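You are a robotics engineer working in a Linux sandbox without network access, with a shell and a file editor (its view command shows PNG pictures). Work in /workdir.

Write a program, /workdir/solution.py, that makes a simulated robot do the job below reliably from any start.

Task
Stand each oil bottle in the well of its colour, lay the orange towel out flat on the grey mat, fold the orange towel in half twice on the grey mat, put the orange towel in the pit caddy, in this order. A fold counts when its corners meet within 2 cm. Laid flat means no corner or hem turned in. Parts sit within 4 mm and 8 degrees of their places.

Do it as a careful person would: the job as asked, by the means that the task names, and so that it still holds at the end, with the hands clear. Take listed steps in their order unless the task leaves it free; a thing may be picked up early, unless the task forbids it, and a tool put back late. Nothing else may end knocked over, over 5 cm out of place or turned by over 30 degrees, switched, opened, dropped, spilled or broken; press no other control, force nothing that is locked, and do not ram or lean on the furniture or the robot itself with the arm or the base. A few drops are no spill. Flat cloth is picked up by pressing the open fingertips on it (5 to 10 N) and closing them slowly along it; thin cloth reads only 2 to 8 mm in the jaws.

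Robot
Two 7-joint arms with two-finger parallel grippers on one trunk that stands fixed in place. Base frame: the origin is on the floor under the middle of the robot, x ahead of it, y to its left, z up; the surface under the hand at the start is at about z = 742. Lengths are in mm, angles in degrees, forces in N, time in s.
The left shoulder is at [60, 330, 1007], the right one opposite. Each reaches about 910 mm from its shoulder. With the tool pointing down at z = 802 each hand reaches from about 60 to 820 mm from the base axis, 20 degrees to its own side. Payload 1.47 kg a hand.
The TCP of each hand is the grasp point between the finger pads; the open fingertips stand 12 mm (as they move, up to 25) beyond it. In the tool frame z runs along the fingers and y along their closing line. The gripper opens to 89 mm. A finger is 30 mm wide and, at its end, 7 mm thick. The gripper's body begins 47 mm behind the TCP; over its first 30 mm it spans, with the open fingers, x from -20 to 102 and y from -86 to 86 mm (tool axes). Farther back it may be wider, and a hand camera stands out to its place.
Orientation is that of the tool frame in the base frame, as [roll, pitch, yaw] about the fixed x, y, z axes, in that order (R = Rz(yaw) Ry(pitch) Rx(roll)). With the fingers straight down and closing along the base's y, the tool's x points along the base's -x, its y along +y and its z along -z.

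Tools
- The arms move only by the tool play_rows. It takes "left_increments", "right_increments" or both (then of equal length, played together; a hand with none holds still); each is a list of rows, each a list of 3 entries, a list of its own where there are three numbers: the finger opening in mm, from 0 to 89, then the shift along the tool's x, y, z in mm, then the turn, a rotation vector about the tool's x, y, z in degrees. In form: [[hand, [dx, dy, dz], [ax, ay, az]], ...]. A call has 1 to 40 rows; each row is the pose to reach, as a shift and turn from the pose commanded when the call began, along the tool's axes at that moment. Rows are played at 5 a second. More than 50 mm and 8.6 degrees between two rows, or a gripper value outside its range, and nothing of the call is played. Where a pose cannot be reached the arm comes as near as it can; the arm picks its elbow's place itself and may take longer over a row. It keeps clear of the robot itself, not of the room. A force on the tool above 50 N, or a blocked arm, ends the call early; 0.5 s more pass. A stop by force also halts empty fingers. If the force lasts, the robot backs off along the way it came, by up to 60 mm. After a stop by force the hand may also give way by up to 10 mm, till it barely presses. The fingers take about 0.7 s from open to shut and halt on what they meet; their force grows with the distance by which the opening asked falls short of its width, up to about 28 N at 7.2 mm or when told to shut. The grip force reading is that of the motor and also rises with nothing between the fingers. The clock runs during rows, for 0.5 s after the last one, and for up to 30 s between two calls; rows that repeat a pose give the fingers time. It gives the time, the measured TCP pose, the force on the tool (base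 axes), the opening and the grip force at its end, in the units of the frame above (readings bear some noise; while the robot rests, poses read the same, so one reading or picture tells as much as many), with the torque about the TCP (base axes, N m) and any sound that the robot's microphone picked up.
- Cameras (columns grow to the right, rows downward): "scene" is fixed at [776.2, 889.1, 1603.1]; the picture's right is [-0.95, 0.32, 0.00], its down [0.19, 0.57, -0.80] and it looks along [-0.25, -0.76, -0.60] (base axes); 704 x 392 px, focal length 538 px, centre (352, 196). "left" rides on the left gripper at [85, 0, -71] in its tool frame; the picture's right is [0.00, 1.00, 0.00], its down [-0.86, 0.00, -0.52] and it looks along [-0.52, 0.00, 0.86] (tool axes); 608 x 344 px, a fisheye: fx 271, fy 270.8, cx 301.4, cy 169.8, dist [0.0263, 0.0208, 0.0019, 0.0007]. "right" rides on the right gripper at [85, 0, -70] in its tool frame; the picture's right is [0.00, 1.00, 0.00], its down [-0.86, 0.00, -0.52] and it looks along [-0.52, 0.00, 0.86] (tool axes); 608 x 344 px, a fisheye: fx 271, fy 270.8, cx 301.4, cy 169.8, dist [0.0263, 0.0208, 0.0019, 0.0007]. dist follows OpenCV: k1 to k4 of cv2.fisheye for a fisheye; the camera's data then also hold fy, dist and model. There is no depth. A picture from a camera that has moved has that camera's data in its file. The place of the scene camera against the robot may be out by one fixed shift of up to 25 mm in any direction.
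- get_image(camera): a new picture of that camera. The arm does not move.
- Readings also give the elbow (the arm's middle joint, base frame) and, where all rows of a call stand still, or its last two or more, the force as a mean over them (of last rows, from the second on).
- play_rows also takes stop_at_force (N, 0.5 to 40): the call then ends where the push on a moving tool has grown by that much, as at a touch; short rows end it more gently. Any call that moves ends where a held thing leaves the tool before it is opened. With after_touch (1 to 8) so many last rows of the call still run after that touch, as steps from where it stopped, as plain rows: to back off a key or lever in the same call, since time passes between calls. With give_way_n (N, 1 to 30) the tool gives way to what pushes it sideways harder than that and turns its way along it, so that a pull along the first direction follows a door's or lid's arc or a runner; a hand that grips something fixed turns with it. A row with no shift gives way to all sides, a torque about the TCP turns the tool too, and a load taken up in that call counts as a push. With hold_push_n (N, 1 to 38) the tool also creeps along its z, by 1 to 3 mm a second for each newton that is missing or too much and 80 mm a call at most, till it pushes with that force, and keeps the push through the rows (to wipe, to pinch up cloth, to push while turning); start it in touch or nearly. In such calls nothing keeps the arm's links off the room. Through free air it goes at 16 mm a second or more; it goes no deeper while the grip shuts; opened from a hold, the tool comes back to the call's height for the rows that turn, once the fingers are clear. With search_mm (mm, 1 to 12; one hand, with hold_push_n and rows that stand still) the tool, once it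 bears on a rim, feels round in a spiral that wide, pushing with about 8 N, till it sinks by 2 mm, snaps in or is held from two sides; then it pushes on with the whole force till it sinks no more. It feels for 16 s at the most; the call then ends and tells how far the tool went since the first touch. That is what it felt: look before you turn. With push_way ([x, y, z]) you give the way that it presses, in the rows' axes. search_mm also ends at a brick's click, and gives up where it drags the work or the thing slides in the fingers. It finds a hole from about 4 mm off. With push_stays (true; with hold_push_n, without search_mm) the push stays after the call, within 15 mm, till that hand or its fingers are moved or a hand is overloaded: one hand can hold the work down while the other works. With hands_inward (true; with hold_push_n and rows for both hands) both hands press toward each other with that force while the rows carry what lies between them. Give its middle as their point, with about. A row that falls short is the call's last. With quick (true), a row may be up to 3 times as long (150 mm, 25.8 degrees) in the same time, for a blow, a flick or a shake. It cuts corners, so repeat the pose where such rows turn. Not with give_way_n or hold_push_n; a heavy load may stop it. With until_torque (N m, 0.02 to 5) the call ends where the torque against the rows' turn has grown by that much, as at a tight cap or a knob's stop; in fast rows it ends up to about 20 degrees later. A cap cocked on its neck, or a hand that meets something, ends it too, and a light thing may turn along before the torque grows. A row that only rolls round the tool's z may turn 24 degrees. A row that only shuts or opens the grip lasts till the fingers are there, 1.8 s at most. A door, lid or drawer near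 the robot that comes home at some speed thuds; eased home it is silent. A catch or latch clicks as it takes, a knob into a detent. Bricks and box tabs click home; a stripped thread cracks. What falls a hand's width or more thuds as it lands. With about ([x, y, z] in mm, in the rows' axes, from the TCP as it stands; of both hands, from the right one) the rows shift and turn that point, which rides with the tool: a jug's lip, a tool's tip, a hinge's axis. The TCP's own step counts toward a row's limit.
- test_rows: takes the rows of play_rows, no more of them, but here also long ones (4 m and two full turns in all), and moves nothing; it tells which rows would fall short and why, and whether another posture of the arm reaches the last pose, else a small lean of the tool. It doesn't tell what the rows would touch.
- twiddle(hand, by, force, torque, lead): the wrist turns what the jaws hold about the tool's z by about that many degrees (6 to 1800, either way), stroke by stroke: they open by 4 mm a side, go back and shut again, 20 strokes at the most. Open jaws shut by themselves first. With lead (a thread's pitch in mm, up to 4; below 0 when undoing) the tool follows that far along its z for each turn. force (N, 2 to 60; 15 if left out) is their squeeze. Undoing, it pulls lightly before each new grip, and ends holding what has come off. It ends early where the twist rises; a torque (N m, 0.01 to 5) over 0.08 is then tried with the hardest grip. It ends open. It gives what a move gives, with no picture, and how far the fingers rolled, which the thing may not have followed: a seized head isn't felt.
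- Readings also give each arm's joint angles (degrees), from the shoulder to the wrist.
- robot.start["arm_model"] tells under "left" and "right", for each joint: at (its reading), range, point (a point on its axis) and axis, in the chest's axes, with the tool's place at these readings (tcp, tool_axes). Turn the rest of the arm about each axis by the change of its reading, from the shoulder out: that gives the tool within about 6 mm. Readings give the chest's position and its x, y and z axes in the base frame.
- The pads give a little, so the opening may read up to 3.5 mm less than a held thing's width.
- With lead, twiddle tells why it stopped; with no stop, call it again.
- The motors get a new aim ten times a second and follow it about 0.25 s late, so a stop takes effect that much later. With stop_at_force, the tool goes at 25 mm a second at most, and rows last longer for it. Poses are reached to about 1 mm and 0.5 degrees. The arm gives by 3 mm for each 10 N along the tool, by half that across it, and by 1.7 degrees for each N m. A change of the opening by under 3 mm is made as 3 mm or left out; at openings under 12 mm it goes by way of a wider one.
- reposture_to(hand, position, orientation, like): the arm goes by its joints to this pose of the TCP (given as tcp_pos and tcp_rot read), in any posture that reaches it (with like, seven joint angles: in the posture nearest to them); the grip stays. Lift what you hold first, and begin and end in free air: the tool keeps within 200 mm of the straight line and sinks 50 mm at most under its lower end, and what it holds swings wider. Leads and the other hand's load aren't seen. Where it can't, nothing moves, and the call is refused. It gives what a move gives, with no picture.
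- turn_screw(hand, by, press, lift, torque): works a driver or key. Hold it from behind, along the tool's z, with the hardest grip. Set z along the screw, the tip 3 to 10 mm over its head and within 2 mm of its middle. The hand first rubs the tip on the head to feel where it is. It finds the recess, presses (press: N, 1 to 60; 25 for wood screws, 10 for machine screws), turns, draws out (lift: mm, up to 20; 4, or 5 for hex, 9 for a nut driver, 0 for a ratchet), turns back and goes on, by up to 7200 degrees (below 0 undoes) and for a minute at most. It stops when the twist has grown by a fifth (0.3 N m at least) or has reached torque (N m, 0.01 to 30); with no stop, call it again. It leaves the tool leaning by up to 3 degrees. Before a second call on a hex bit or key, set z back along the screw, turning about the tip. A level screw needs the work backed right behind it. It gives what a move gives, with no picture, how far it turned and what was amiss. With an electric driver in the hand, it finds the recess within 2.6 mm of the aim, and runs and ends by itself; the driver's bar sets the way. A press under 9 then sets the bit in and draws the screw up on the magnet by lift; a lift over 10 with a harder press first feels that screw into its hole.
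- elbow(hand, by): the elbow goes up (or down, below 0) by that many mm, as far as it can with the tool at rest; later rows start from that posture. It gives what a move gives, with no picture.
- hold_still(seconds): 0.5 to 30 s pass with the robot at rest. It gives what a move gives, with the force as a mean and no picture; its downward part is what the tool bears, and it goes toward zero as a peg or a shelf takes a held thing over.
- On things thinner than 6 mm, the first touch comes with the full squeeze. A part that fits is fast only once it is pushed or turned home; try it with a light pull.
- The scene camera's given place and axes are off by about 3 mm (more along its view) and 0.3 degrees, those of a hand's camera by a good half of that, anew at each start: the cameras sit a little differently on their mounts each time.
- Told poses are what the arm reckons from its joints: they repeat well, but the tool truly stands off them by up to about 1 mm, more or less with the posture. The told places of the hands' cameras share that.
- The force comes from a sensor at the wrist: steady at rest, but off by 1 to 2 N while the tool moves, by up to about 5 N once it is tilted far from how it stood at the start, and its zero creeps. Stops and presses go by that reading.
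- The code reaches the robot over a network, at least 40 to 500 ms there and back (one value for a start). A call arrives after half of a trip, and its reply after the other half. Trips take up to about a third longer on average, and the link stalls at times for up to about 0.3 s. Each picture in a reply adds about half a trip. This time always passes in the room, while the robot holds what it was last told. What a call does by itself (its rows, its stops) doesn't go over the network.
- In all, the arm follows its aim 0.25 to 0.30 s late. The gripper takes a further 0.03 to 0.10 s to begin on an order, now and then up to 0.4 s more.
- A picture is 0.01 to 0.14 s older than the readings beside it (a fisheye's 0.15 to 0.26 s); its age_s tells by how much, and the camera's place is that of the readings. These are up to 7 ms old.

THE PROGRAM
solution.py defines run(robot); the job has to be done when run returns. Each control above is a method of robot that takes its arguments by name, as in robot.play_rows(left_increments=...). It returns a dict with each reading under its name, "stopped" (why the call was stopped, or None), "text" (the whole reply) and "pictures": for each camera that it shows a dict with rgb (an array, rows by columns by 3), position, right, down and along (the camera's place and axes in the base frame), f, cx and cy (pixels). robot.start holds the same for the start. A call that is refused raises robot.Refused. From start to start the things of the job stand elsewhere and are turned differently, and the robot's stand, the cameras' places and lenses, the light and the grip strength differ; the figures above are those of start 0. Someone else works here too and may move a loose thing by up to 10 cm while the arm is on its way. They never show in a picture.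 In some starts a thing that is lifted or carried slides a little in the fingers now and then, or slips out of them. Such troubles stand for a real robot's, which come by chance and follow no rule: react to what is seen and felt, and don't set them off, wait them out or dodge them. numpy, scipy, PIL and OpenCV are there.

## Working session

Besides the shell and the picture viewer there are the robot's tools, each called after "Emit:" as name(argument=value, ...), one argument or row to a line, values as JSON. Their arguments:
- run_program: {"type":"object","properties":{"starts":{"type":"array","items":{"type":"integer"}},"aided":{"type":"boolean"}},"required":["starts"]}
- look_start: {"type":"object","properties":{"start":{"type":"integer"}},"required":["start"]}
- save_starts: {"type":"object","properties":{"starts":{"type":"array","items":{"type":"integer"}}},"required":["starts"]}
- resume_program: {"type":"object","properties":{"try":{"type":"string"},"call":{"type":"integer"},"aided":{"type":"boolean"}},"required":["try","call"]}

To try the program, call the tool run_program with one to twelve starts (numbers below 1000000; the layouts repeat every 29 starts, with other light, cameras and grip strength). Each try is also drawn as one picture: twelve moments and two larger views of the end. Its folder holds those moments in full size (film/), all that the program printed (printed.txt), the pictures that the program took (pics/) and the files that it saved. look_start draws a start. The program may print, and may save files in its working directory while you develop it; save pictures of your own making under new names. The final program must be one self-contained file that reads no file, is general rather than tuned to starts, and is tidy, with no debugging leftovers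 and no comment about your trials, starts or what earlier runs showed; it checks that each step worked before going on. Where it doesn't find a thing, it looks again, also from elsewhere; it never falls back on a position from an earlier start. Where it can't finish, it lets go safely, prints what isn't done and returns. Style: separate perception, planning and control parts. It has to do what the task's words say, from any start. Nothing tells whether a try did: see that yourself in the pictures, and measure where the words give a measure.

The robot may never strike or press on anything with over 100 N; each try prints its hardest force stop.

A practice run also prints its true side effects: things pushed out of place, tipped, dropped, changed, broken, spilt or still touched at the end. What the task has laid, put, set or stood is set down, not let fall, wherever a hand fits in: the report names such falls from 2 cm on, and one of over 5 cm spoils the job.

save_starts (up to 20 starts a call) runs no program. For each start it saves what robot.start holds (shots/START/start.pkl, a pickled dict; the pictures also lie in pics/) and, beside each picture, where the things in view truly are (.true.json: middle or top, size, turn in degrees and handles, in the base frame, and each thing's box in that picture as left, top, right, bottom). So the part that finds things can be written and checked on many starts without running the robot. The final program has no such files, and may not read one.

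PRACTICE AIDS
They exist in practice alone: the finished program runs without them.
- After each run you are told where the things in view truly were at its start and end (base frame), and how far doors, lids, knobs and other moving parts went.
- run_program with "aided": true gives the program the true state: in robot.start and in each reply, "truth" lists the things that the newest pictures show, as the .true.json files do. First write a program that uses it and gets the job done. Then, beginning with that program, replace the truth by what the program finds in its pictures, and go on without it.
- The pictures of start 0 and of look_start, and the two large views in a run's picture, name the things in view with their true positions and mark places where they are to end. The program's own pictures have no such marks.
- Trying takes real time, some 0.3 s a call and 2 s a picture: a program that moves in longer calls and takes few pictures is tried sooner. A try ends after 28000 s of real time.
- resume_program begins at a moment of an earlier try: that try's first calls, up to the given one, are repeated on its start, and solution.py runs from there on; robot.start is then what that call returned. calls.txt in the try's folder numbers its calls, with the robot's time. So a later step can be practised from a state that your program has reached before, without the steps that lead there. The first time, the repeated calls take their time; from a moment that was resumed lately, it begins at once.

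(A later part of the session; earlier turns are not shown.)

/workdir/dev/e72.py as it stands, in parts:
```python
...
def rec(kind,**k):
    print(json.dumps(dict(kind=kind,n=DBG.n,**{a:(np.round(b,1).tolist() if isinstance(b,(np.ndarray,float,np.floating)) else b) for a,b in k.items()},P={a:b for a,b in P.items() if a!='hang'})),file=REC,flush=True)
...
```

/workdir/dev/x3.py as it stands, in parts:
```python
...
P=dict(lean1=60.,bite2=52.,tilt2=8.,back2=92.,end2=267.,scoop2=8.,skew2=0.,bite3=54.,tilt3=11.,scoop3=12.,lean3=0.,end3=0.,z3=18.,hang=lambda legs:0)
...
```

```bash
cd /workdir; cat src/d_ctl.py src/e_bottles.py src/e_towel.py
```

```text
# ======================================================================================
# Control
# ======================================================================================

class Arms:
    """Plays poses on the robot and keeps its latest readings."""

    def __init__(self, robot):
        self.robot = robot
        self.reading = robot.start
        self.grip = {hand: 0.0 if robot.start[hand + "_grasp_force"] > 10 else self.width(hand)
                     for hand in HANDS}

    def turn(self, hand):
        return Rotation.from_euler("xyz", self.reading[hand + "_tcp_rot"], degrees=True)

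    def pose(self, hand):
        return pose_from(self.reading[hand + "_tcp_pos"], self.turn(hand), self.grip[hand])

    def width(self, hand):
        return float(self.reading[hand + "_gripper_width"])

    def force(self, hand):
        return np.array(self.reading[hand + "_force"], float)

    def play(self, rows, **options):
        """One call: `rows` holds, for each row, the poses by hand. True if it ran to its end."""
        for hand in rows[0]:
            back, start = self.turn(hand).inv(), self.pose(hand).pos
            options[hand + "_increments"] = [
                [float(np.clip(row[hand].grip, 0.0, OPEN)),
                 back.apply(row[hand].pos - start).tolist(),
                 (back * rotation(row[hand])).as_rotvec(degrees=True).tolist()] for row in rows]
        self.reading = self.robot.play_rows(**options)
        self.grip.update({hand: pose.grip for hand, pose in rows[-1].items()})
        return not self.reading["stopped"]

    def move(self, goals, step=45.0, least=1, rest=0, **options):
        """Takes hands through poses, in step with each other. True if nothing stopped them.

        `goals` gives a pose or a list of poses by hand, `step` the longest row, `least` the
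        fewest rows from one pose to the next, and `rest` the rows of standing still at the end.
        """
        goals = {hand: [goal] if isinstance(goal, Pose) else list(goal)
                 for hand, goal in goals.items()}
        legs = [{hand: poses[min(i, len(poses) - 1)] for hand, poses in goals.items()}
                for i in range(max(map(len, goals.values())))]
        for _ in range(8):
            start, rows, leg_of_row = {hand: self.pose(hand) for hand in goals}, [], []
            for number, leg in enumerate(legs):
                count = max(least, *(rows_needed(h, start[h], leg[h], step) for h in leg))
                rows += [{h: blend(h, start[h], leg[h], k / count) for h in leg}
                         for k in range(1, count + 1)]
                leg_of_row += [number] * count
                start = leg
            if len(rows) <= 40:
                return self.play((rows + rows[-1:] * rest)[:40], **options)
            if not self.play(rows[:40], **options):
                break
            legs = legs[leg_of_row[40]:]
        return False

    def travel(self, goals, rest=0):
        """Takes hands to poses through free air, each keeping out of the other's way."""
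        legs = plan_travel({hand: self.pose(hand) for hand in HANDS}, goals)
        for leg in legs:
            self.move(leg, rest=rest if leg is legs[-1] else 0)
        for hand, goal in goals.items():
            if goal.pos[2] > TABLE + 220.0:
                self.straighten(hand)

    def shift(self, hands, xy=(0.0, 0.0), z=0.0, **options):
        return self.move({hand: shifted(self.pose(hand), xy, z) for hand in hands}, **options)

    def set_grip(self, hands, grip, least=1, **options):
        return self.move({hand: self.pose(hand)._replace(grip=grip) for hand in hands},
                         least=least, **options)

    def wait(self, seconds):
        self.reading = self.robot.hold_still(seconds=seconds)

    def unwind(self, hand, pose):
        """Goes to a pose by the joints, ending with the elbow up and the wrist unwound."""
        side = -1.0 if hand == "left" else 1.0
        like = [side * bearing(hand, pose.pos), 10, 0, 100, 0, 80, -side * roll(hand, pose)]
        try:
            self.reading = self.robot.reposture_to(
                hand=hand, position=pose.pos.tolist(), like=like,
                orientation=rotation(pose).as_euler("xyz", degrees=True).tolist())
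        except self.robot.Refused:
            self.move({hand: pose})

    def straighten(self, hand):
        """Unwinds an arm, in free air, whose elbow has wandered aside or whose joints have turned over."""
        pose, joints = self.pose(hand), self.reading[hand + "_joint angles"]
        swung = joints[0] - (-1.0 if hand == "left" else 1.0) * heading(wrist_of(hand, pose)[0])
        if abs(wrap(swung)) > 10.0 or abs(joints[2]) > 20.0:
            self.unwind(hand, pose)

    def picture(self, hand):
        picture = dict(self.robot.get_image(camera=hand)["pictures"][hand])
        for key in ("position", "right", "down", "along"):
            picture[key] = np.array(picture[key], float)
        picture["rgb"] = np.ascontiguousarray(picture["rgb"], np.uint8)
        picture["covered"] = gripper_mask(picture, self.pose(hand)._replace(grip=self.width(hand)))
        return picture

    def look(self, hand, pose):
        """Goes to a pose, lets the picture catch up, and takes it."""
        self.travel({hand: pose}, rest=2)
        return self.picture(hand)


# ======================================================================================
# The job
# ======================================================================================

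class GiveUp(Exception):
    """A step can't be finished."""


class Bottles:
    """Finds the caddy and stands the bottles in its wells, with the left hand."""

    SWEEP = ((600.0, 120.0), (740.0, 60.0), (580.0, -80.0), (660.0, 290.0), (450.0, 120.0))

    def __init__(self, arms):
        self.arms = arms
        self.caddy = None
        self.standing = {}

    def read(self, picture, middle, held=None):
        """Updates the caddy and the bottles from a picture; also returns the rings in it."""
        rings = find_rings(picture, middle, 320.0)
        standing = find_standing(picture, middle, 320.0)
        standing.pop(held, None)
        if self.caddy:
            caddy = refit_caddy(self.caddy, rings, standing)
        else:
            row = find_row(rings)
            caddy = row and read_caddy(picture, row)
        if caddy:
            self.caddy, self.standing = caddy, standing
        return bool(caddy), rings

    def survey(self, held=None, turn=0.0):
        """Looks for the caddy where it was, then all over the table, and then at it closely."""
        def view(xy, height, turn=0.0):
            pose = view_pose("left", xy, height, bearing("left", xy) + turn)
            pose = pose._replace(grip=self.arms.grip["left"] if held else OPEN)
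            return self.read(self.arms.look("left", pose), xy, held)

        def closely(turn):
            return view(self.caddy.tray - 70.0 * self.caddy.inward, 300.0, turn)[0]

        if self.caddy and (closely(turn) or closely(turn + 50.0)):
            return
        for xy in self.SWEEP:
            found, rings = view(xy, 430.0)
            named = [ring.xy for ring in rings if ring.colour]
            for aside in (0.0, 50.0, -50.0):
                if not found and len(named) >= 2:
                    found = view(np.median(named, axis=0), 300.0, aside)[0]
            if found and (closely(turn) or closely(turn + 50.0)):
                return
        raise GiveUp("the caddy was not found")

    def left_to_do(self):
        return [colour for colour in self.caddy.order if colour not in self.standing
                or norm(self.standing[colour] - self.caddy.well(colour)) > 6.0]

    def holds(self, grasp):
        return abs(self.arms.width("left") - grasp.grip.width + 0.5) < 5.0

    def lift(self, grasp):
        """How high the foot of a bottle is that the hand holds as planned."""
        return self.arms.pose("left").pos[2] - grasp.pose((0.0, 0.0), 0.0, 0.0, 0.0).pos[2]

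    def pick(self, grasp, colour):
        """Takes an upright bottle; returns where its foot is in the tool's frame, or None."""
        arms, xy = self.arms, self.standing[colour]

        def over(lift, opening=grasp.grip.opening):
            return grasp.pose(xy, grasp.pick_yaw, lift, opening)

        picture = arms.look("left", drawn_in("left", over(OVER_BOTTLES)))
        seen = find_standing(picture, xy, 60.0).get(colour)
        if seen is None or norm(seen - xy) > 15.0:
            return None
        xy = self.standing[colour] = seen
        arms.move({"left": over(48.0)}, step=25.0)
        if arms.move({"left": over(0.0)}, step=5.0, stop_at_force=5.0):
            arms.set_grip(["left"], 0.0, least=3)
            held = arms.pose("left").pos + arms.turn("left").apply([0.0, 0.0, grasp.grip.depth])
            foot = arms.turn("left").inv().apply([*held[:2], FLOOR] - arms.pose("left").pos)
            if self.holds(grasp) and arms.move({"left": over(OVER_BOTTLES, 0.0)}, step=25.0):
                return foot
        self.let_go(grasp)
        return None

    def let_go(self, grasp):
        self.arms.set_grip(["left"], grasp.grip.release, least=2)
        self.arms.shift(["left"], z=max(OVER_BOTTLES - self.lift(grasp), 0.0), step=25.0)

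    def find_well(self, grasp, colour):
        """Carries a bottle over its well; returns the well's exact place."""
        for _ in range(3):
            well = self.caddy.well(colour)
            picture = self.arms.look("left", drawn_in("left", grasp.pose(well, grasp.place_yaw, OVER_BOTTLES, 0.0)))
            if not self.holds(grasp):
                break
            for ring in find_rings(picture, well, 60.0):
                if ring.colour in (colour, None) and norm(ring.xy - well) < 10.0:
                    return ring.xy
            self.survey(held=colour)
        return None

    def line_up(self, grasp, colour, foot, well, offset):
        """Moves the held bottle, just over its well, to a small offset from the well's middle."""
        arms = self.arms
        for _ in range(2):
            place = arms.pose("left").pos + arms.turn("left").apply(foot)
            miss = miss_of_foot(arms.picture("left"), place, well, colour) if self.holds(grasp) else None
            if miss is None:
                return False
            if norm(miss + offset) > 0.5:
                arms.shift(["left"], miss + offset, rest=2)
            if norm(miss + offset) < 2.0:
                break
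        return True

    def seat(self, grasp, colour, foot, well):
        """Lines the held bottle up with its well and lowers it in. True once it stands in it."""
        arms, axes = self.arms, np.array([way(grasp.place_yaw), way(grasp.place_yaw + 90.0)])
        seated = grasp.pose(well, grasp.place_yaw, 0.0, 0.0)
        arms.move({"left": shifted(seated, z=RIM - FLOOR + 22.0)}, step=25.0)
        if not arms.move({"left": shifted(seated, z=RIM - FLOOR + 3.0)}, step=5.0, rest=2, stop_at_force=3.0):
            arms.shift(["left"], z=4.0, rest=2)
        for offset in ((0, 0), (0, 0), (-1, 0), (1, 0), (0, 1), (0, -1), (-2, 0), (2, 0)):
            if not self.line_up(grasp, colour, foot, well, 1.1 * (offset @ axes)):
                return False
            above = self.lift(grasp)
            if arms.shift(["left"], z=-12.0, step=1.5, stop_at_force=3.0):
                arms.shift(["left"], z=-4.0 - self.lift(grasp), step=4.0, stop_at_force=5.0)
            dbg('SEAT', colour, offset, round(self.lift(grasp), 1))
            if self.lift(grasp) < 12.0:
                return True
            arms.shift(["left"], z=above - self.lift(grasp), rest=2)
        return False

    def put_back(self, grasp, xy):
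        arms = self.arms
        arms.shift(["left"], z=max(OVER_BOTTLES - self.lift(grasp), 0.0))
        arms.move({"left": [grasp.pose(xy, grasp.pick_yaw, lift, 0.0) for lift in (OVER_BOTTLES, 30.0)]}, step=25.0)
        arms.move({"left": grasp.pose(xy, grasp.pick_yaw, -5.0, 0.0)}, step=4.0, stop_at_force=4.0)

    def plan(self, colour):
        others = [xy for name, xy in self.standing.items() if name != colour]
        return plan_bottle(self.caddy, self.standing[colour], colour, others)

    def stand(self, colour):
        """Takes one bottle to its well, or else puts it back. True if it went in."""
        grasp = self.plan(colour)
        dbg(colour, grasp)
        foot = self.pick(grasp, colour)
        if foot is None:
            dbg('NOPICK')
            return False
        home = np.array([self.caddy.row, self.caddy.inward]) @ (self.standing[colour] - self.caddy.middle)
        well = self.find_well(grasp, colour)
        done = well is not None and self.seat(grasp, colour, foot, well)
        if done:
            self.standing[colour] = well
        elif self.holds(grasp):
            dbg('PUTBACK')
            self.put_back(grasp, self.caddy.middle + home @ [self.caddy.row, self.caddy.inward])
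        self.let_go(grasp)
        return done

    def stand_all(self):
        """Fills the wells in the order that leaves the camera a clear view of each."""
        for turn in (0.0, 0.0, 40.0, -40.0) * 3:
            self.survey(turn=turn)
            if not self.left_to_do():
                return
            colours = [colour for colour in self.left_to_do() if colour in self.standing]
            dbg('survey', self.caddy, self.standing, self.left_to_do())
            if colours and way(self.plan(colours[0]).place_yaw) @ self.caddy.row < 0.0:
                colours.reverse()
            for colour in colours:
                if not self.stand(colour):
                    break
        raise GiveUp("not every bottle could be stood in its well")


class Setback(Exception):
    """A step went wrong, and the towel has to be spread anew."""


class Towel:
    """Spreads the towel on the mat, folds it twice and puts it in the caddy."""

    def __init__(self, arms, bottles):
        self.arms, self.bottles = arms, bottles
        self.mat = None
        self.cloth = None

    @property
    def room(self):
        return Room(self.bottles.caddy, self.mat)

    def find_mat(self):
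        self.arms.move({"left": rest_pose("left")})
        for xy in ((560.0, -230.0), (560.0, -80.0), (480.0, -380.0)):
            self.mat = find_mat(self.arms.look("right", view_pose("right", xy, 470.0, 0.0)), xy)
            if self.mat:
                return
        raise GiveUp("the mat was not found")

    def view(self, xy, height, z, turn=0.0):
        hand, other = HANDS if self.mat.side(xy) > 170.0 else HANDS[::-1]
        yaw = heading(self.mat.out) + (turn if hand == "right" else -turn)
        pose = view_pose(hand, xy + (0.0 if turn else 0.09 * height) * way(yaw), height, yaw)
        self.arms.travel({hand: pose, other: rest_pose(other)}, rest=2)
        return find_towel(self.arms.picture(hand), xy, z)

    def look(self, xy, height=480.0, z=TABLE + 4.0):
        """Finds the whole towel: near xy if it is there, else on the mat or beside it."""
        places = [xy] + [self.mat.place(*p) for p in ((200.0, 0.0), (100.0, 400.0), (150.0, 250.0))]
        for xy in places:
            cloth = self.view(xy, height, z)
            for more, turn in ((40.0, 0.0), (60.0, 90.0)):
                if cloth and not cloth.whole:
                    cloth = self.view(cloth.middle, height + more, z, turn)
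            if cloth and cloth.whole:
                self.cloth = cloth
                return cloth
            height = 480.0
        raise GiveUp("the towel was not found")

    def held(self, hand):
        return self.arms.grip[hand] == 0.0 and self.arms.width(hand) > 1.5

    def pinch(self, pinches, force=7.0):
        """Presses the open fingertips on the cloth and shuts them. True if all hands hold it."""
        arms = self.arms
        poses = {hand: pinch.pose for hand, pinch in pinches.items()}
        arms.travel({**{hand: rest_pose(hand) for hand in HANDS}, **approach(pinches)})
        arms.move({hand: shifted(pose, z=60.0) for hand, pose in poses.items()})
        for hand, pose in poses.items():
            arms.move({hand: shifted(pose, z=-12.0)}, step=5.0, stop_at_force=2.5)
        arms.move({hand: arms.pose(hand) for hand in poses}, least=5, hold_push_n=force)
        shut = {hand: pinch.shut(arms.pose(hand)) for hand, pinch in pinches.items()}
        for _ in range(4):
            if not arms.move(shut, least=9 // max(map(len, shut.values())) + 1, hold_push_n=force):
                arms.grip.update({hand: arms.width(hand) for hand in shut})
                shut = {hand: poses[-1:] for hand, poses in shut.items()}
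            elif max(map(arms.width, shut)) > 25.0:
                force = max(force / 2, 3.0)
                shut = {hand: [shifted(arms.pose(hand), z=1.0)._replace(grip=0.0)] for hand in shut}
            else:
                break
        if all(self.held(hand) and arms.width(hand) < 30.0 for hand in pinches):
            return True
        self.let_go(list(pinches))
        return False

    def carry(self, legs, step=20.0):
        """Moves the towel leg by leg, and makes sure after each that it is still held."""
        for leg in legs:
            for _ in range(3):
                arrived = self.arms.move(leg, step=step)
                if not all(self.held(hand) for hand in leg):
                    raise Setback("the towel slipped")
                if arrived:
                    break

    def let_go(self, hands, opening=56.0):
        self.arms.set_grip(hands, opening, least=3)
        self.arms.move({hand: drawn_in(hand, shifted(self.arms.pose(hand), z=150.0)) for hand in hands}, step=25.0)

    def poses(self):
        return {hand: self.arms.pose(hand) for hand in HANDS}

    def hang(self, slant):
        """Lifts the towel to the mat's front and draws it taut; returns the pair of hands."""
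        self.carry(plan_lift(self.mat, self.poses(), slant), step=30.0)
        pair, front = pair_of(self.poses(), slant), middle_of(self.poses())
        if pair.span < 395.0:
            self.arms.move(pair._replace(span=400.0).at(front, CARRY), step=3.0, stop_at_force=2.0)
        if not all(map(self.held, HANDS)):
            raise Setback("the towel slipped")
        return pair._replace(span=max(pair_of(self.poses()).span - 6.0, pair.span), out=heading(self.mat.out))

    def trail(self, pair):
        """Lays the hanging towel away from the robot, so that its free end comes to lie near."""
        legs = plan_trail(self.room, pair)
        self.carry(legs)
        self.let_go(HANDS)
        return (middle_of(legs[0]) + 2 * middle_of(legs[-1])) / 3

    def draw(self):
        """Lays down whatever one hand still holds, drawn out long."""
        holding = sorted(filter(self.held, HANDS), key=self.arms.width)[:1]
        free = [hand for hand in HANDS if hand not in holding]
        self.arms.set_grip(free, 56.0, least=3)
        self.arms.move({hand: drawn_in(hand, shifted(self.arms.pose(hand), z=60.0)) for hand in free})
        self.arms.travel({hand: rest_pose(hand) for hand in free})
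        for hand in holding:
            with suppress(Setback):
                self.carry(plan_draw(self.mat, hand, self.arms.pose(hand)), step=25.0)
            self.let_go([hand])
        return self.mat.place(110.0, 20.0)

    def lay(self, pair, length, width):
        """Lays the towel that hangs by a hem flat, toward the robot."""
        legs, middle = plan_lay(self.room, pair, length, width)
        self.carry(legs[:1], step=30.0)
        self.arms.wait(1.0)
        self.carry(legs[1:])
        self.smooth_out(pair, legs[-1])
        return middle

    def smooth_out(self, pair, poses):
        """Opens the hands on the hem that they have laid, each toward its own corner."""
        wider = pair._replace(span=pair.span + 36.0).at(middle_of(poses), fingertip(poses["left"])[2])
        self.arms.move({hand: pose._replace(grip=44.0) for hand, pose in wider.items()}, least=6)
        self.let_go(HANDS, 44.0)

    def put_down(self, hem, lengthwise, beyond):
        """Lifts what both hands have pinched and lays it down in the way that suits the hold."""
        pair = self.hang(0.0 if hem else TRAIL_SLANT)
        if pair.span < 140.0:
            return self.draw(), pair
        if hem and pair.span < 240.0:
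            return self.lay(pair, TOWEL_LENGTH, TOWEL_WIDTH), pair
        if beyond and (215.0 if lengthwise else WIDE_HOLD) < pair.span < DIAGONAL_HOLD:
            return self.lay(pair._replace(slant=10.0), TOWEL_WIDTH, TOWEL_LENGTH), pair
        return self.trail(pair), pair

    def fetch(self):
        """Takes the towel out of the tray and draws it out on the mat."""
        pinches = plan_fetch(self.bottles.caddy, self.cloth)
        if self.pinch(pinches, 5.0):
            pose = pinches["left"].pose
            self.arms.move({"left": within_reach("left", pose_at(pose.pos, TABLE + 460.0, pose.yaw, 0.0))}, step=25.0)
            return self.draw()
        return self.cloth.middle

    def spread(self, xy):
        """Lifts the towel by its tips and lays it down again, till it lies flat and ready for folding."""
        inset, last, best, stale, hem = 18.0, None, 0.0, 0, None
        for _ in range(ROUNDS):
            cloth = self.look(xy)
            dbg('SPREAD', DBG.n, round(cloth.spread, 2))
            if cloth.is_flat() and lies_ready(self.room, cloth):
                return
            if self.bottles.caddy.distance(cloth.middle) < 0.0:
                xy = self.fetch()
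                continue
            best, stale = (cloth.spread, 0) if cloth.spread > best + 0.05 else (best, stale + 1)
            hem = None if hem and cloth.spread < 0.8 else plan_hem(self.room, cloth)
            pinches = hem or stale < 5 and plan_tips(self.room, cloth, inset, last and last._replace(stale=stale))
            if not pinches:
                pinches, best = plan_tip(self.room, cloth, inset), 0.0
            if not self.pinch(pinches):
                xy, inset = cloth.middle, min(inset + 8.0, 42.0)
                continue
            inset = 18.0
            try:
                if len(pinches) == 1:
                    xy, last = self.draw(), None
                    continue
                left, right = (fingertip(pose)[:2] for pose in self.poses().values())
                xy, pair = self.put_down(hem, cloth.lengthwise(left, right) > 0.7,
                                         left_of(right - left) @ (cloth.middle - left) > 0.0)
                last = Hold(np.array([fingertip(pose)[:2] for pose in self.poses().values()]), pair.span, 0)
            except Setback:
                dbg('SLIP')
                xy, last = self.draw(), None
        raise GiveUp("the towel could not be laid flat")

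    def take(self, pinches, force):
        if not self.pinch(pinches, force):
            raise Setback("the pinch missed the towel")

    def fold_across(self):
        """Lifts the towel by the middles of its long hems and lays it down doubled."""
        self.take(plan_halving(self.room, self.cloth), 7.0)
        up, down = plan_doubling(self.room, self.poses())
        self.carry(up)
        self.arms.wait(1.0)
        self.carry(down, step=15.0)
        self.let_go(HANDS, 30.0)
        self.look(middle_of(down[-1]) + TOWEL_LENGTH / 4 * self.mat.out, 330.0, TABLE + 6.0)

    def fold_along(self):
        """Turns the right edge of the doubled towel over onto the left one."""
        box = self.cloth.box(self.mat.out)
        near, far = self.cloth.corners(box)[1:3]
        out = unit(far - near)
        pinch, legs = plan_turnover(far + MARGIN * left_of(out), out)
        self.take({"right": pinch}, 12.0)
        P['w2'] = self.arms.width('right')
        self.carry(legs, step=12.0)
        self.arms.move({"right": plan_release(self.arms.pose("right"), 30.0)}, step=8.0, least=5)
        self.arms.shift(["right"], z=120.0)
        self.look(box.place(0.0, box.width / 4), 260.0, TABLE + 12.0)

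    def stow(self, middle, ahead):
        """Takes the packet by its four corners and lays it in the tray."""
        arms = self.arms
        corner, out = self.cloth.stack(self.mat.out)
        pinch = corner_pinch(self.room, corner, out)
        turn = wrap(pinch.pose.yaw - heading(pinch.inward))
        self.take({"left": pinch}, 12.0)
        P['w3'] = self.arms.width('left')
        self.carry(plan_raising(corner, out, turn), step=15.0)
        legs = plan_lowering(middle, ahead, turn)
        self.carry(legs[:1])
        arms.wait(1.0)
        P['hang'](legs)
        self.carry(legs[1:], step=12.0)
        aside = 13.0 * way(heading(ahead) + 45.0)
        arms.move({"left": shifted(arms.pose("left"), aside)._replace(grip=38.0)}, least=6, rest=2)
        arms.shift(["left"], z=50.0, step=12.0)
        arms.move({"left": drawn_in("left", shifted(arms.pose("left"), z=100.0))})
```

```bash
cd /workdir; cat dev/x3.py dev/e72.py dev/hook.py; cat build.sh
```

```text
ROUNDS=30; INSET=np.array([6.,8.])
P=dict(lean1=60.,bite2=52.,tilt2=8.,back2=92.,end2=267.,scoop2=8.,skew2=0.,bite3=54.,tilt3=11.,scoop3=12.,lean3=0.,end3=0.,z3=18.,hang=lambda legs:0)
def cs(): return np.array(true('orange towel')['own_corners'],float)
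def iv(v): return '(%s)'%','.join('%d'%round(x) for x in v)
def size(T,out=None):
    box=T.cloth.box(T.mat.out if out is None else out); return f'[{DBG.n}] {box.depth:.0f}x{box.width:.0f}'
def setup(robot,caddy,mat):
    A=Arms(robot); B=Bottles(A); T=Towel(A,B); T.mat=Mat(np.array(mat,float),way(0.))
    inward=way(caddy[2]+90.); row=-left_of(inward)
    B.caddy=Caddy(np.array(caddy[:2])-WELLS_TO_MIDDLE*inward,row,1,('green','yellow','red','blue','purple'))
    return A,B,T
def offs(ids,out):
    c=cs()[ids]; return (c[:,:2]-c[0,:2])@np.array([out,left_of(out)]).T
def stack(ids,out=way(0.)):
    c=cs()[ids]; e=offs(ids,out); dbg('IDS',DBG.n,ids)
    return ' '.join(n+iv(v) for n,v in zip('BCD',e[1:]))+f" max {max(norm((a-b)[:2]) for a,b in combinations(c,2)):.0f}"
def order():
    c=cs(); o=sorted(range(4),key=lambda i:c[i,0]); a,d=sorted(o[:2],key=lambda i:-c[i,1]); b,cc=sorted(o[2:],key=lambda i:-c[i,1]); return [a,b,cc,d]
def order2():
    c=cs(); o=sorted(range(4),key=lambda i:-c[i,1]); a,b=sorted(o[:2],key=lambda i:c[i,2]); d,cc=sorted(o[2:],key=lambda i:c[i,2]); return [a,b,cc,d]
import json
REC=open('rec.txt','w')
def rec(kind,**k):
    print(json.dumps(dict(kind=kind,n=DBG.n,**{a:(np.round(b,1).tolist() if isinstance(b,(np.ndarray,float,np.floating)) else b) for a,b in k.items()},P={a:b for a,b in P.items() if a!='hang'})),file=REC,flush=True)
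def worst(ids): return max(norm((a-b)[:2]) for a,b in combinations(cs()[ids],2))
def closeups(A,T,out):
    try: corner,out=T.cloth.stack(out)
    except Exception: return
    A.travel({'right':rest_pose('right')})
    A.look('left',view_pose('left',corner-25*way(heading(out)+45),165.))
def run(robot):
    rng=np.random.default_rng(int(abs(robot.start['left_tcp_pos'][0]*10+robot.start['right_tcp_pos'][1]*1000)))
    A=Arms(robot)
    A.unwind('right',rest_pose('right')); A.unwind('left',rest_pose('left'))
    B=Bottles(A); B.stand_all()
    T=Towel(A,B); T.find_mat(); xy=T.mat.place(100.,400.)
    while A.reading['time']<LIMIT:
        P.update(lean1=float(rng.choice([55,68])),bite2=float(rng.choice([46,56])))
        n0=DBG.n; T.spread(xy); ids=order(); rec('flat',ids=ids,c=cs()[ids],pics=DBG.n-n0,t=A.reading['time'])
        try:
            T.fold_across(); rec('one',ids=ids,c=cs()[ids]); T.fold_along(); rec('two',ids=ids,c=cs()[ids]); print('F%.0f'%worst(ids),end=' ')
            closeups(A,T,T.mat.out); rec('close',ids=ids,c=cs()[ids])
            home=T.cloth.box(T.mat.out).middle
            for k in range(3):
                if worst(ids)>30: break
                a=float(rng.choice([12,0,-12]))
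                P.update(bite3=float(rng.choice([48,58])),tilt3=float(rng.choice([10,14])),scoop3=float(rng.choice([8,16])),lean3=a,end3=float(rng.choice([a,a,12])),z3=float(rng.choice([14,22])))
                before=cs()[ids]; out0=T.cloth.box(T.mat.out).out
                if k<2:
                    T.stow(home-[8,5],T.mat.out); T.look(home,260.,TABLE+12); out=T.cloth.box(T.mat.out).out
                else:
                    cad=B.caddy; T.stow(cad.tray,cad.inward)
                    T.cloth=find_towel(A.look('left',view_pose('left',cad.tray,280.)),cad.tray,TABLE+14); out=T.cloth.box(cad.inward).out
                rec('stow',k=k,ids=ids,before=before,out0=np.array(heading(out0)),out=np.array(heading(out)),c=cs()[ids]); print('S%.0f'%worst(ids),end=' ')
                closeups(A,T,out); rec('close',ids=ids,c=cs()[ids])
            xy=T.cloth.middle
        except Setback as e: print('setback',e,end=' '); rec('setback'); xy=T.draw()
LIMIT=800


# ---- development hook (not part of the final program)
import pickle as _pk
class DBG: n=0; truth={}; log=open('log.txt','w')
def dbg(*a): print(*a,file=DBG.log,flush=True)
def true(name,top=False): return DBG.truth.get((name,top))
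def r1(v): return np.round(np.asarray(v,float),1).tolist()
class _Robot:
    def __init__(s,r):
        s._r=r; s.start=r.start; s.Refused=r.Refused
        DBG.truth.update({(t['name'],'top' in t):t for t in r.start.get('truth') or []})
    def get_image(s,**k):
        x=s._r.get_image(**k); s.t=x.get('truth') or []
        DBG.truth.update({(t['name'],'top' in t):t for t in s.t}); return x
    def __getattr__(s,n):
        f=getattr(s._r,n)
        def g(**k):
            x=f(**k); hs=[h for h in HANDS if h+'_increments' in k or k.get('hand')==h]
            o={a:b for a,b in k.items() if 'increments' not in a and a not in('position','orientation','like','hand')}
            dbg(f"   . {x['time']} {n[:4]}",*[f"{h[0]}{len(k.get(h+'_increments',[]))} {r1(x[h+'_tcp_pos'])} F{x[h+'_force']} w{x[h+'_gripper_width']}/{x[h+'_grasp_force']} q{np.round(x[h+'_joint angles']).astype(int).tolist()} e{np.int32(x[h+'_elbow']).tolist()}" for h in hs],o or '',(x['stopped'] or '').replace('the commanded pose','')[:150],('|'+x['text'][-400:] if 'search_mm' in k else ''),*[l for l in x['text'].splitlines() if 'sound' in l or 'thud' in l or 'short' in l])
            return x
        return g
_pic=Arms.picture
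def _picture(self,hand):
    p=_pic(self,hand); DBG.n+=1
    _pk.dump({'pic':p,'truth':self.robot.t,'tool':tuple(self.pose(hand)),'hand':hand,'width':self.width(hand)},open(f'v_{DBG.n:02d}_{hand}.pkl','wb'))
    t=[t for t in self.robot.t if t['name']=='orange towel']
    dbg(f'pic {DBG.n} {hand}',*([np.int32(t[0]['own_corners']).tolist(),t[0]['lies_open']] if t else []))
    return p
Arms.picture=_picture
_play=Arms.play
def _p(self,rows,**o):
    ok=_play(self,rows,**o)
    for h,q in rows[-1].items():
        e=self.pose(h).pos-q.pos; a=np.degrees((self.turn(h).inv()*rotation(q)).magnitude())
        if ok and not o and (norm(e)>8 or a>3): dbg('   !! off',h,r1(e),round(a,1),'stretch',round(stretch(h,q)),'roll',round(roll(h,q)))
    return ok
Arms.play=_p
_run=run
def run(robot): _run(_Robot(robot))
cd /workdir; cat src/a_base.py src/b*.py src/c*.py src/d*.py src/e*.py "$@" > solution.py; python3 -m pyflakes solution.py 2>/dev/null | head; python3 -c "import ast;ast.parse(open('solution.py').read())"
```

Emit:
run_program(
  starts=[100,101,102,103],
  aided=true,
)

```text
start 100: the program ran to its end; ended at 1664 s after 715 calls; force stops 0; side effects: none; picture: runs/072_start100/film.png
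truly, at the start (base frame, mm): pit caddy middle [679.0, 99.0, 761.0], turned -176.0 degrees; green capped oil middle [620.0, 148.0, 792.0], turned -176.0 degrees; yellow capped oil middle [731.0, 155.0, 792.0], turned -176.0 degrees; red capped oil middle [651.0, 100.0, 793.0], turned -176.0 degrees; blue capped oil middle [676.0, 151.0, 792.0], turned -176.0 degrees; purple capped oil middle [707.0, 104.0, 792.0], turned -176.0 degrees; orange towel middle [420.0, 191.0, 763.0], its own corners [[433.0, 185.0, 743.0], [510.0, 250.0, 752.0], [355.0, 242.0, 788.0], [482.0, 80.0, 743.0]], 27% lying open; grey mat top [615.0, -205.0, 741.0], turned 90.0 degrees; pit caddy top [681.0, 79.0, 745.0], turned 4.0 degrees
truly, at the end (base frame, mm): pit caddy middle [679.0, 99.0, 761.0], turned -176.0 degrees; green capped oil middle [743.0, 219.0, 792.0], turned -176.0 degrees; yellow capped oil middle [707.0, 216.0, 792.0], turned -176.0 degrees; red capped oil middle [672.0, 214.0, 792.0], turned -175.0 degrees; blue capped oil middle [636.0, 211.0, 792.0], turned -176.0 degrees; purple capped oil middle [601.0, 209.0, 792.0], turned -176.0 degrees; orange towel middle [537.0, -210.0, 755.0], its own corners [[606.0, -138.0, 761.0], [601.0, -153.0, 744.0], [603.0, -133.0, 744.0], [614.0, -134.0, 748.0]], 27% lying open; grey mat top [615.0, -205.0, 741.0], turned 90.0 degrees; pit caddy top [681.0, 79.0, 745.0], turned 4.0 degrees; folded club t-shirt middle [495.0, -554.0, 771.0], turned -89.0 degrees; folded club t-shirt middle [505.0, -550.0, 750.0], turned -91.0 degrees
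truly, parts that move: brown spares carton right bottom flap turns from 90 (shut) to 0 (open) degrees: -0 at the start, -0 to -0 on the way, -0 at the end; brown spares carton back bottom flap turns from 90 (shut) to 0 (open) degrees: 0 at the start, 0 to 0 on the way, 0 at the end; brown spares carton right wall turns from 90 (shut) to 0 (open) degrees: 2 at the start, 2 to 2 on the way, 2 at the end; brown spares carton back wall turns from 90 (shut) to 0 (open) degrees: 178 at the start, 178 to 178 on the way, 178 at the end; brown spares carton back top flap turns from 90 (shut) to 0 (open) degrees: 0 at the start, 0 to 0 on the way, 0 at the end
F17 S21 S23 S88 F15 S16 S24 setback the pinch missed the towel

start 101: the program ran to its end; ended at 1050 s after 464 calls; force stops 0; side effects: none; picture: runs/072_start101/film.png
truly, at the start (base frame, mm): pit caddy middle [647.0, 188.0, 761.0], turned 9.0 degrees; green capped oil middle [710.0, 145.0, 793.0], turned 9.0 degrees; yellow capped oil middle [600.0, 128.0, 793.0], turned 9.0 degrees; red capped oil middle [675.0, 190.0, 793.0], turned 9.0 degrees; blue capped oil middle [655.0, 136.0, 793.0], turned 9.0 degrees; purple capped oil middle [619.0, 181.0, 793.0], turned 9.0 degrees; orange towel middle [390.0, 329.0, 763.0], its own corners [[399.0, 315.0, 743.0], [466.0, 399.0, 754.0], [402.0, 430.0, 783.0], [462.0, 247.0, 743.0]], 26% lying open; grey mat top [565.0, -105.0, 741.0], turned 90.0 degrees; pit caddy top [644.0, 207.0, 745.0], turned -171.0 degrees; red tape gun middle [724.0, 452.0, 769.0], turned 10.0 degrees; brown spares carton right bottom flap middle [599.0, 615.0, 744.0], turned to -0.0 degrees (shut 90.0, open 0.0); brown spares carton back bottom flap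 middle [595.0, 645.0, 751.0], turned to 0.0 degrees (shut 90.0, open 0.0); brown spares carton right wall middle [682.0, 615.0, 744.0], turned to 2.0 degrees (shut 90.0, open 0.0); brown spares carton back wall middle [682.0, 645.0, 751.0], turned to 178.0 degrees (shut 90.0, open 0.0)
truly, at the end (base frame, mm): pit caddy middle [647.0, 187.0, 761.0], turned 9.0 degrees; green capped oil middle [594.0, 64.0, 793.0], turned 9.0 degrees; yellow capped oil middle [629.0, 70.0, 793.0], turned 9.0 degrees; red capped oil middle [664.0, 75.0, 793.0], turned 9.0 degrees; blue capped oil middle [700.0, 81.0, 793.0], turned 9.0 degrees; purple capped oil middle [734.0, 86.0, 793.0], turned 33.0 degrees; orange towel middle [477.0, -114.0, 755.0], its own corners [[525.0, -97.0, 744.0], [555.0, -52.0, 760.0], [553.0, -32.0, 750.0], [566.0, -39.0, 751.0]], 30% lying open; grey mat top [565.0, -105.0, 741.0], turned 90.0 degrees; pit caddy top [644.0, 207.0, 745.0], turned -171.0 degrees; folded club t-shirt middle [445.0, -455.0, 771.0], turned -89.0 degrees; folded club t-shirt middle [455.0, -450.0, 750.0], turned -91.0 degrees
truly, parts that move: brown spares carton right bottom flap turns from 90 (shut) to 0 (open) degrees: -0 at the start, -0 to -0 on the way, -0 at the end; brown spares carton back bottom flap turns from 90 (shut) to 0 (open) degrees: 0 at the start, 0 to 0 on the way, 0 at the end; brown spares carton right wall turns from 90 (shut) to 0 (open) degrees: 2 at the start, 2 to 2 on the way, 2 at the end; brown spares carton back wall turns from 90 (shut) to 0 (open) degrees: 178 at the start, 178 to 178 on the way, 178 at the end; brown spares carton front bottom flap turns from 90 (shut) to 0 (open) degrees: 0 at the start, 0 to 0 on the way, 0 at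 the end; brown spares carton right top flap turns from 90 (shut) to 0 (open) degrees: -0 at the start, -0 to -0 on the way, -0 at the end
F16 S23 S123 F22 S29 S71

start 102: the program ran to its end; ended at 1073 s after 557 calls; force stops 0; side effects: none; picture: runs/072_start102/film.png
truly, at the start (base frame, mm): pit caddy middle [626.0, 98.0, 761.0], turned -85.0 degrees; green capped oil middle [579.0, 38.0, 794.0], turned -85.0 degrees; yellow capped oil middle [570.0, 150.0, 792.0], turned -85.0 degrees; red capped oil middle [626.0, 71.0, 793.0], turned -85.0 degrees; blue capped oil middle [574.0, 94.0, 793.0], turned -85.0 degrees; purple capped oil middle [622.0, 126.0, 792.0], turned -85.0 degrees; orange towel middle [377.0, 259.0, 760.0], its own corners [[387.0, 250.0, 743.0], [467.0, 316.0, 755.0], [409.0, 333.0, 758.0], [429.0, 130.0, 743.0]], 28% lying open; grey mat top [565.0, -155.0, 741.0], turned 90.0 degrees; pit caddy top [646.0, 100.0, 745.0], turned 95.0 degrees; folded club t-shirt middle [445.0, -505.0, 771.0], turned -89.0 degrees; folded club t-shirt middle [455.0, -500.0, 750.0], turned -91.0 degrees
truly, at the end (base frame, mm): pit caddy middle [633.0, 98.0, 761.0], turned -84.0 degrees; green capped oil middle [512.0, 157.0, 792.0], turned -86.0 degrees; yellow capped oil middle [516.0, 122.0, 793.0], turned -73.0 degrees; red capped oil middle [520.0, 87.0, 793.0], turned -88.0 degrees; blue capped oil middle [523.0, 52.0, 793.0], turned -86.0 degrees; purple capped oil middle [527.0, 17.0, 794.0], turned -97.0 degrees; orange towel middle [677.0, 100.0, 760.0], its own corners [[737.0, 178.0, 747.0], [745.0, 182.0, 755.0], [747.0, 169.0, 768.0], [736.0, 160.0, 747.0]], 25% lying open; grey mat top [565.0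, -155.0, 741.0], turned 90.0 degrees; pit caddy top [653.0, 100.0, 745.0], turned 96.0 degrees; red tape gun middle [724.0, 402.0, 769.0], turned 10.0 degrees; folded club t-shirt middle [446.0, -506.0, 771.0], turned -88.0 degrees; folded club t-shirt middle [456.0, -502.0, 750.0], turned -91.0 degrees; brown spares carton right wall middle [682.0, 565.0, 744.0], turned to 2.0 degrees (shut 90.0, open 0.0); brown spares carton right bottom flap middle [599.0, 565.0, 744.0], turned to -0.0 degrees (shut 90.0, open 0.0); brown spares carton back wall middle [682.0, 595.0, 751.0], turned to 178.0 degrees (shut 90.0, open 0.0); brown spares carton back bottom flap middle [595.0, 595.0, 751.0], turned to 0.0 degrees (shut 90.0, open 0.0)
truly, parts that move: brown spares carton right bottom flap turns from 90 (shut) to 0 (open) degrees: -0 at the start, -0 to -0 on the way, -0 at the end; brown spares carton back bottom flap turns from 90 (shut) to 0 (open) degrees: 0 at the start, 0 to 0 on the way, 0 at the end; brown spares carton right wall turns from 90 (shut) to 0 (open) degrees: 2 at the start, 2 to 2 on the way, 2 at the end; brown spares carton back wall turns from 90 (shut) to 0 (open) degrees: 178 at the start, 178 to 178 on the way, 178 at the end; brown spares carton right top flap turns from 90 (shut) to 0 (open) degrees: -0 at the start, -0 to -0 on the way, -0 at the end; brown spares carton back top flap turns from 90 (shut) to 0 (open) degrees: 0 at the start, 0 to 0 on the way, 0 at the end
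F14 S23 S219 F20 S17 S18 S24

start 103: the program ran to its end; ended at 1000 s after 431 calls; force stops 0; side effects: none; picture: runs/072_start103/film.png
truly, at the start (base frame, mm): pit caddy middle [735.0, 143.0, 761.0], turned -123.0 degrees; green capped oil middle [661.0, 124.0, 793.0], turned -123.0 degrees; yellow capped oil middle [721.0, 218.0, 792.0], turned -123.0 degrees; red capped oil middle [718.0, 121.0, 793.0], turned -123.0 degrees; blue capped oil middle [691.0, 171.0, 792.0], turned -123.0 degrees; purple capped oil middle [748.0, 168.0, 792.0], turned -123.0 degrees; orange towel middle [370.0, 293.0, 762.0], its own corners [[397.0, 243.0, 743.0], [440.0, 370.0, 750.0], [379.0, 371.0, 763.0], [443.0, 230.0, 752.0]], 26% lying open; grey mat top [565.0, -155.0, 741.0], turned 90.0 degrees; pit caddy top [752.0, 132.0, 745.0], turned 57.0 degrees
truly, at the end (base frame, mm): pit caddy middle [735.0, 143.0, 761.0], turned -123.0 degrees; green capped oil middle [678.0, 264.0, 792.0], turned -123.0 degrees; yellow capped oil middle [658.0, 234.0, 792.0], turned -123.0 degrees; red capped oil middle [639.0, 204.0, 792.0], turned -122.0 degrees; blue capped oil middle [620.0, 175.0, 792.0], turned -122.0 degrees; purple capped oil middle [601.0, 145.0, 793.0], turned -52.0 degrees; orange towel middle [477.0, -45.0, 755.0], its own corners [[563.0, 16.0, 744.0], [561.0, 30.0, 754.0], [554.0, 22.0, 762.0], [547.0, -5.0, 745.0]], 28% lying open; grey mat top [565.0, -155.0, 741.0], turned 90.0 degrees; pit caddy top [752.0, 132.0, 745.0], turned 57.0 degrees; folded club t-shirt middle [445.0, -505.0, 771.0], turned -89.0 degrees; folded club t-shirt middle [455.0, -501.0, 750.0], turned -91.0 degrees
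truly, parts that move: brown spares carton right bottom flap turns from 90 (shut) to 0 (open) degrees: -0 at the start, -0 to -0 on the way, -0 at the end; brown spares carton back bottom flap turns from 90 (shut) to 0 (open) degrees: 0 at the start, 0 to 0 on the way, 0 at the end; brown spares carton right wall turns from 90 (shut) to 0 (open) degrees: 2 at the start, 2 to 2 on the way, 2 at the end; brown spares carton back wall turns from 90 (shut) to 0 (open) degrees: 178 at the start, 178 to 178 on the way, 178 at the end; brown spares carton back top flap turns from 90 (shut) to 0 (open) degrees: 0 at the start, 0 to 0 on the way, 0 at the end; brown spares carton right top flap turns from 90 (shut) to 0 (open) degrees: -0 at the start, -0 to -0 on the way, -0 at the end
F52 F24 S38
```

```bash
cd /workdir; cat > dev/rec.py <<'E'
import json,sys,glob,numpy as np
def way(a): return np.array([np.cos(np.radians(a)),np.sin(np.radians(a))])
def off(c,a):
    c=np.array(c); o=way(a); e=(c[:,:2]-c[0,:2])@np.array([o,[-o[1],o[0]]]).T; return e
def s(e): return ' '.join('%s(%3d,%3d)'%(n,*np.round(v)) for n,v in zip('BCD',e[1:]))
for run in sys.argv[1:]:
  for f in sorted(glob.glob(f'runs/{run}*/rec.txt')):
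    print(f)
    for l in open(f):
        r=json.loads(l); P=r['P']
        if r['kind']=='flat': print(' flat',r['n'],r['pics'],r['t'])
        if r['kind']=='one':
            c=np.array(r['c']); print('  one',r['n'],'lean',P['lean1'],'BA',(c[1]-c[0])[:2],'CD',(c[2]-c[3])[:2])
        if r['kind']=='two': print('  two',r['n'],'bite',P['bite2'],'w',P['w2'],s(off(r['c'],0)),np.array(r['c'])[:,2]-742)
        if r['kind']=='stow':
            a,b=off(r['before'],r['out0']),off(r['c'],r['out'])
            print('   st',r['k'],r['n'],*[f"{k[:-1]} {P[k]:3.0f}" for k in ('bite3','tilt3','scoop3','lean3','end3','z3','w3')],'|',s(b),'| d',s(b-a),np.array(r['c'])[:,2]-742)
        if r['kind']=='setback': print('   setback',r['n'],P)
E
python3 dev/rec.py 072; cat dev/pk.py
```

```text
runs/072_start100/rec.txt
 flat 29 8 487.1
  one 31 lean 68.0 BA [3. 9.] CD [13.  8.]
  two 32 bite 56.0 w 8.3 B(  3,  9) C(  3, 10) D( -7, -4) [ 4.  9. 16. 24.]
   st 0 34 bite  48 tilt  14 scoop  16 lean -12 end -12 z  22 w  10 | B(  0, 16) C( -7, 19) D(-16,  4) | d B( -3,  7) C(-10,  9) D( -9,  8) [ 4.  2. 18. 23.]
   st 1 36 bite  48 tilt  14 scoop  16 lean   0 end  12 z  22 w  10 | B(  4, 19) C(  2, 23) D( -7,  9) | d B(  5,  3) C( 10,  4) D(  9,  6) [ 2.  2. 14. 21.]
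   st 2 38 bite  58 tilt  14 scoop  16 lean  12 end  12 z  22 w  11 | B( 71, 49) C( 70, 53) D( 61, 42) | d B( 67, 30) C( 67, 31) D( 68, 33) [ 6.  7. 19. 26.]
 flat 54 15 1432.8
  one 56 lean 68.0 BA [ 3. 12.] CD [13. 11.]
  two 57 bite 46.0 w 9.1 B(  3, 12) C(  8, 13) D( -3,  8) [ 2.  6. 11. 22.]
   st 0 59 bite  58 tilt  10 scoop   8 lean   0 end   0 z  14 w  10 | B(  1, 14) C( 11, 12) D(  5, 10) | d B( -1,  2) C(  4, -1) D(  8,  2) [ 2.  5.  9. 22.]
   st 1 61 bite  58 tilt  14 scoop   8 lean   0 end  12 z  22 w  11 | B(  6, 19) C( 17, 17) D(  8, 16) | d B(  5,  5) C(  6,  5) D(  3,  6) [ 2.  2.  7. 20.]
   setback 62 {'lean1': 68.0, 'bite2': 46.0, 'tilt2': 8.0, 'back2': 92.0, 'end2': 267.0, 'scoop2': 8.0, 'skew2': 0.0, 'bite3': 58.0, 'tilt3': 10.0, 'scoop3': 8.0, 'lean3': 0.0, 'end3': 0.0, 'z3': 14.0, 'w2': 9.1, 'w3': 11.2}
runs/072_start101/rec.txt
 flat 23 4 334.9
  one 25 lean 68.0 BA [4. 6.] CD [9. 6.]
  two 26 bite 56.0 w 11.2 B(  3,  5) C( -4, 12) D( -6, -4) [ 2.  8. 18. 20.]
   st 0 28 bite  48 tilt  14 scoop   8 lean  12 end  12 z  14 w   8 | B(  8, 12) C(  6, 22) D( 10, 11) | d B(  5,  7) C( 10, 10) D( 16, 15) [ 2.  6. 16. 19.]
   st 1 30 bite  58 tilt  10 scoop  16 lean   0 end   0 z  22 w  10 | B( 95, 77) C( 92, 81) D( 93, 71) | d B( 87, 65) C( 86, 59) D( 83, 60) [ 7.  4. 11. 15.]
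 flat 37 6 832.6
  one 39 lean 68.0 BA [6. 0.] CD [7. 2.]
  two 40 bite 56.0 w 10.0 B(  6,  0) C( -6, 12) D( -8,-10) [ 2.  9. 16. 21.]
   st 0 42 bite  48 tilt  14 scoop  16 lean  12 end  12 z  14 w   9 | B( 27, 12) C( 12, 23) D( 14,  4) | d B( 21, 12) C( 18, 10) D( 22, 13) [ 2.  6. 14. 21.]
   st 1 44 bite  58 tilt  14 scoop   8 lean -12 end -12 z  14 w  11 | B( 41, 58) C( 28, 65) D( 30, 45) | d B( 14, 46) C( 16, 42) D( 16, 41) [ 2.  9.  8. 18.]
runs/072_start102/rec.txt
 flat 28 4 278.3
  one 30 lean 55.0 BA [3. 9.] CD [9. 7.]
  two 31 bite 46.0 w 10.0 B(  3,  8) C(  3, 13) D( -1,  0) [ 2.  7. 15. 20.]
   st 0 33 bite  58 tilt  14 scoop  16 lean  12 end  12 z  14 w  10 | B( 13, 13) C( 16, 16) D( 14,  4) | d B( 10,  5) C( 13,  3) D( 15,  4) [ 2.  4. 11. 18.]
   st 1 35 bite  48 tilt  14 scoop   8 lean  12 end  12 z  14 w   9 | B( 52,210) C( 51,213) D( 53,201) | d B( 39,197) C( 35,196) D( 39,197) [ 2.  2.  8. 15.]
 flat 46 10 851.0
  one 48 lean 68.0 BA [2. 7.] CD [ 9. 11.]
  two 49 bite 56.0 w 10.8 B(  2,  8) C(  1,  6) D( -4,-11) [ 2.  5. 12. 23.]
   st 0 51 bite  48 tilt  14 scoop   8 lean  12 end  12 z  14 w  11 | B(  2, 10) C(  5, 12) D(  3, -5) | d B(  1,  2) C(  4,  6) D(  6,  6) [ 2.  4. 13. 24.]
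   st 1 53 bite  58 tilt  14 scoop   8 lean -12 end -12 z  14 w  12 | B(  5, 17) C(  9, 16) D(  8,  0) | d B(  2,  7) C(  4,  4) D(  5,  5) [ 2.  2. 13. 23.]
   st 2 55 bite  48 tilt  14 scoop  16 lean  12 end  12 z  14 w  10 | B(  4, 18) C( 13, 20) D( 12,  7) | d B(  0,  1) C(  4,  4) D(  4,  7) [ 5.  5. 13. 26.]
runs/072_start103/rec.txt
 flat 24 5 397.1
  one 26 lean 68.0 BA [ 2. 12.] CD [10. 12.]
  two 27 bite 46.0 w 9.7 B(  2, 12) C(-41,-17) D( -5,  6) [ 2. 10. 13. 31.]
 flat 37 9 844.4
  one 39 lean 68.0 BA [ 4. 10.] CD [19. 11.]
  two 40 bite 56.0 w 8.4 B(  4, 10) C(  4, 24) D( -9, 13) [ 2.  5. 15. 22.]
   st 0 42 bite  58 tilt  10 scoop  16 lean  12 end  12 z  14 w   9 | B( 16, 21) C( 14, 35) D(  7, 27) | d B( 12, 11) C( 11, 11) D( 16, 14) [ 3.  2. 12. 20.]
import sys,glob; sys.path.insert(0,'/workdir/dev')
from show import *
# pk.py COLS RUN start:n,n ...
ims=[]
for a in sys.argv[3:]:
    s,ns=a.split(':')
    for n in ns.split(','):
        ims.append(show(glob.glob(f'/workdir/runs/{sys.argv[2]}_start{s}/v_{int(n):02d}_*')[0],half=(125,105),step=0.8))
mont(ims,int(sys.argv[1]),'/workdir/pics/m.png',1)
```

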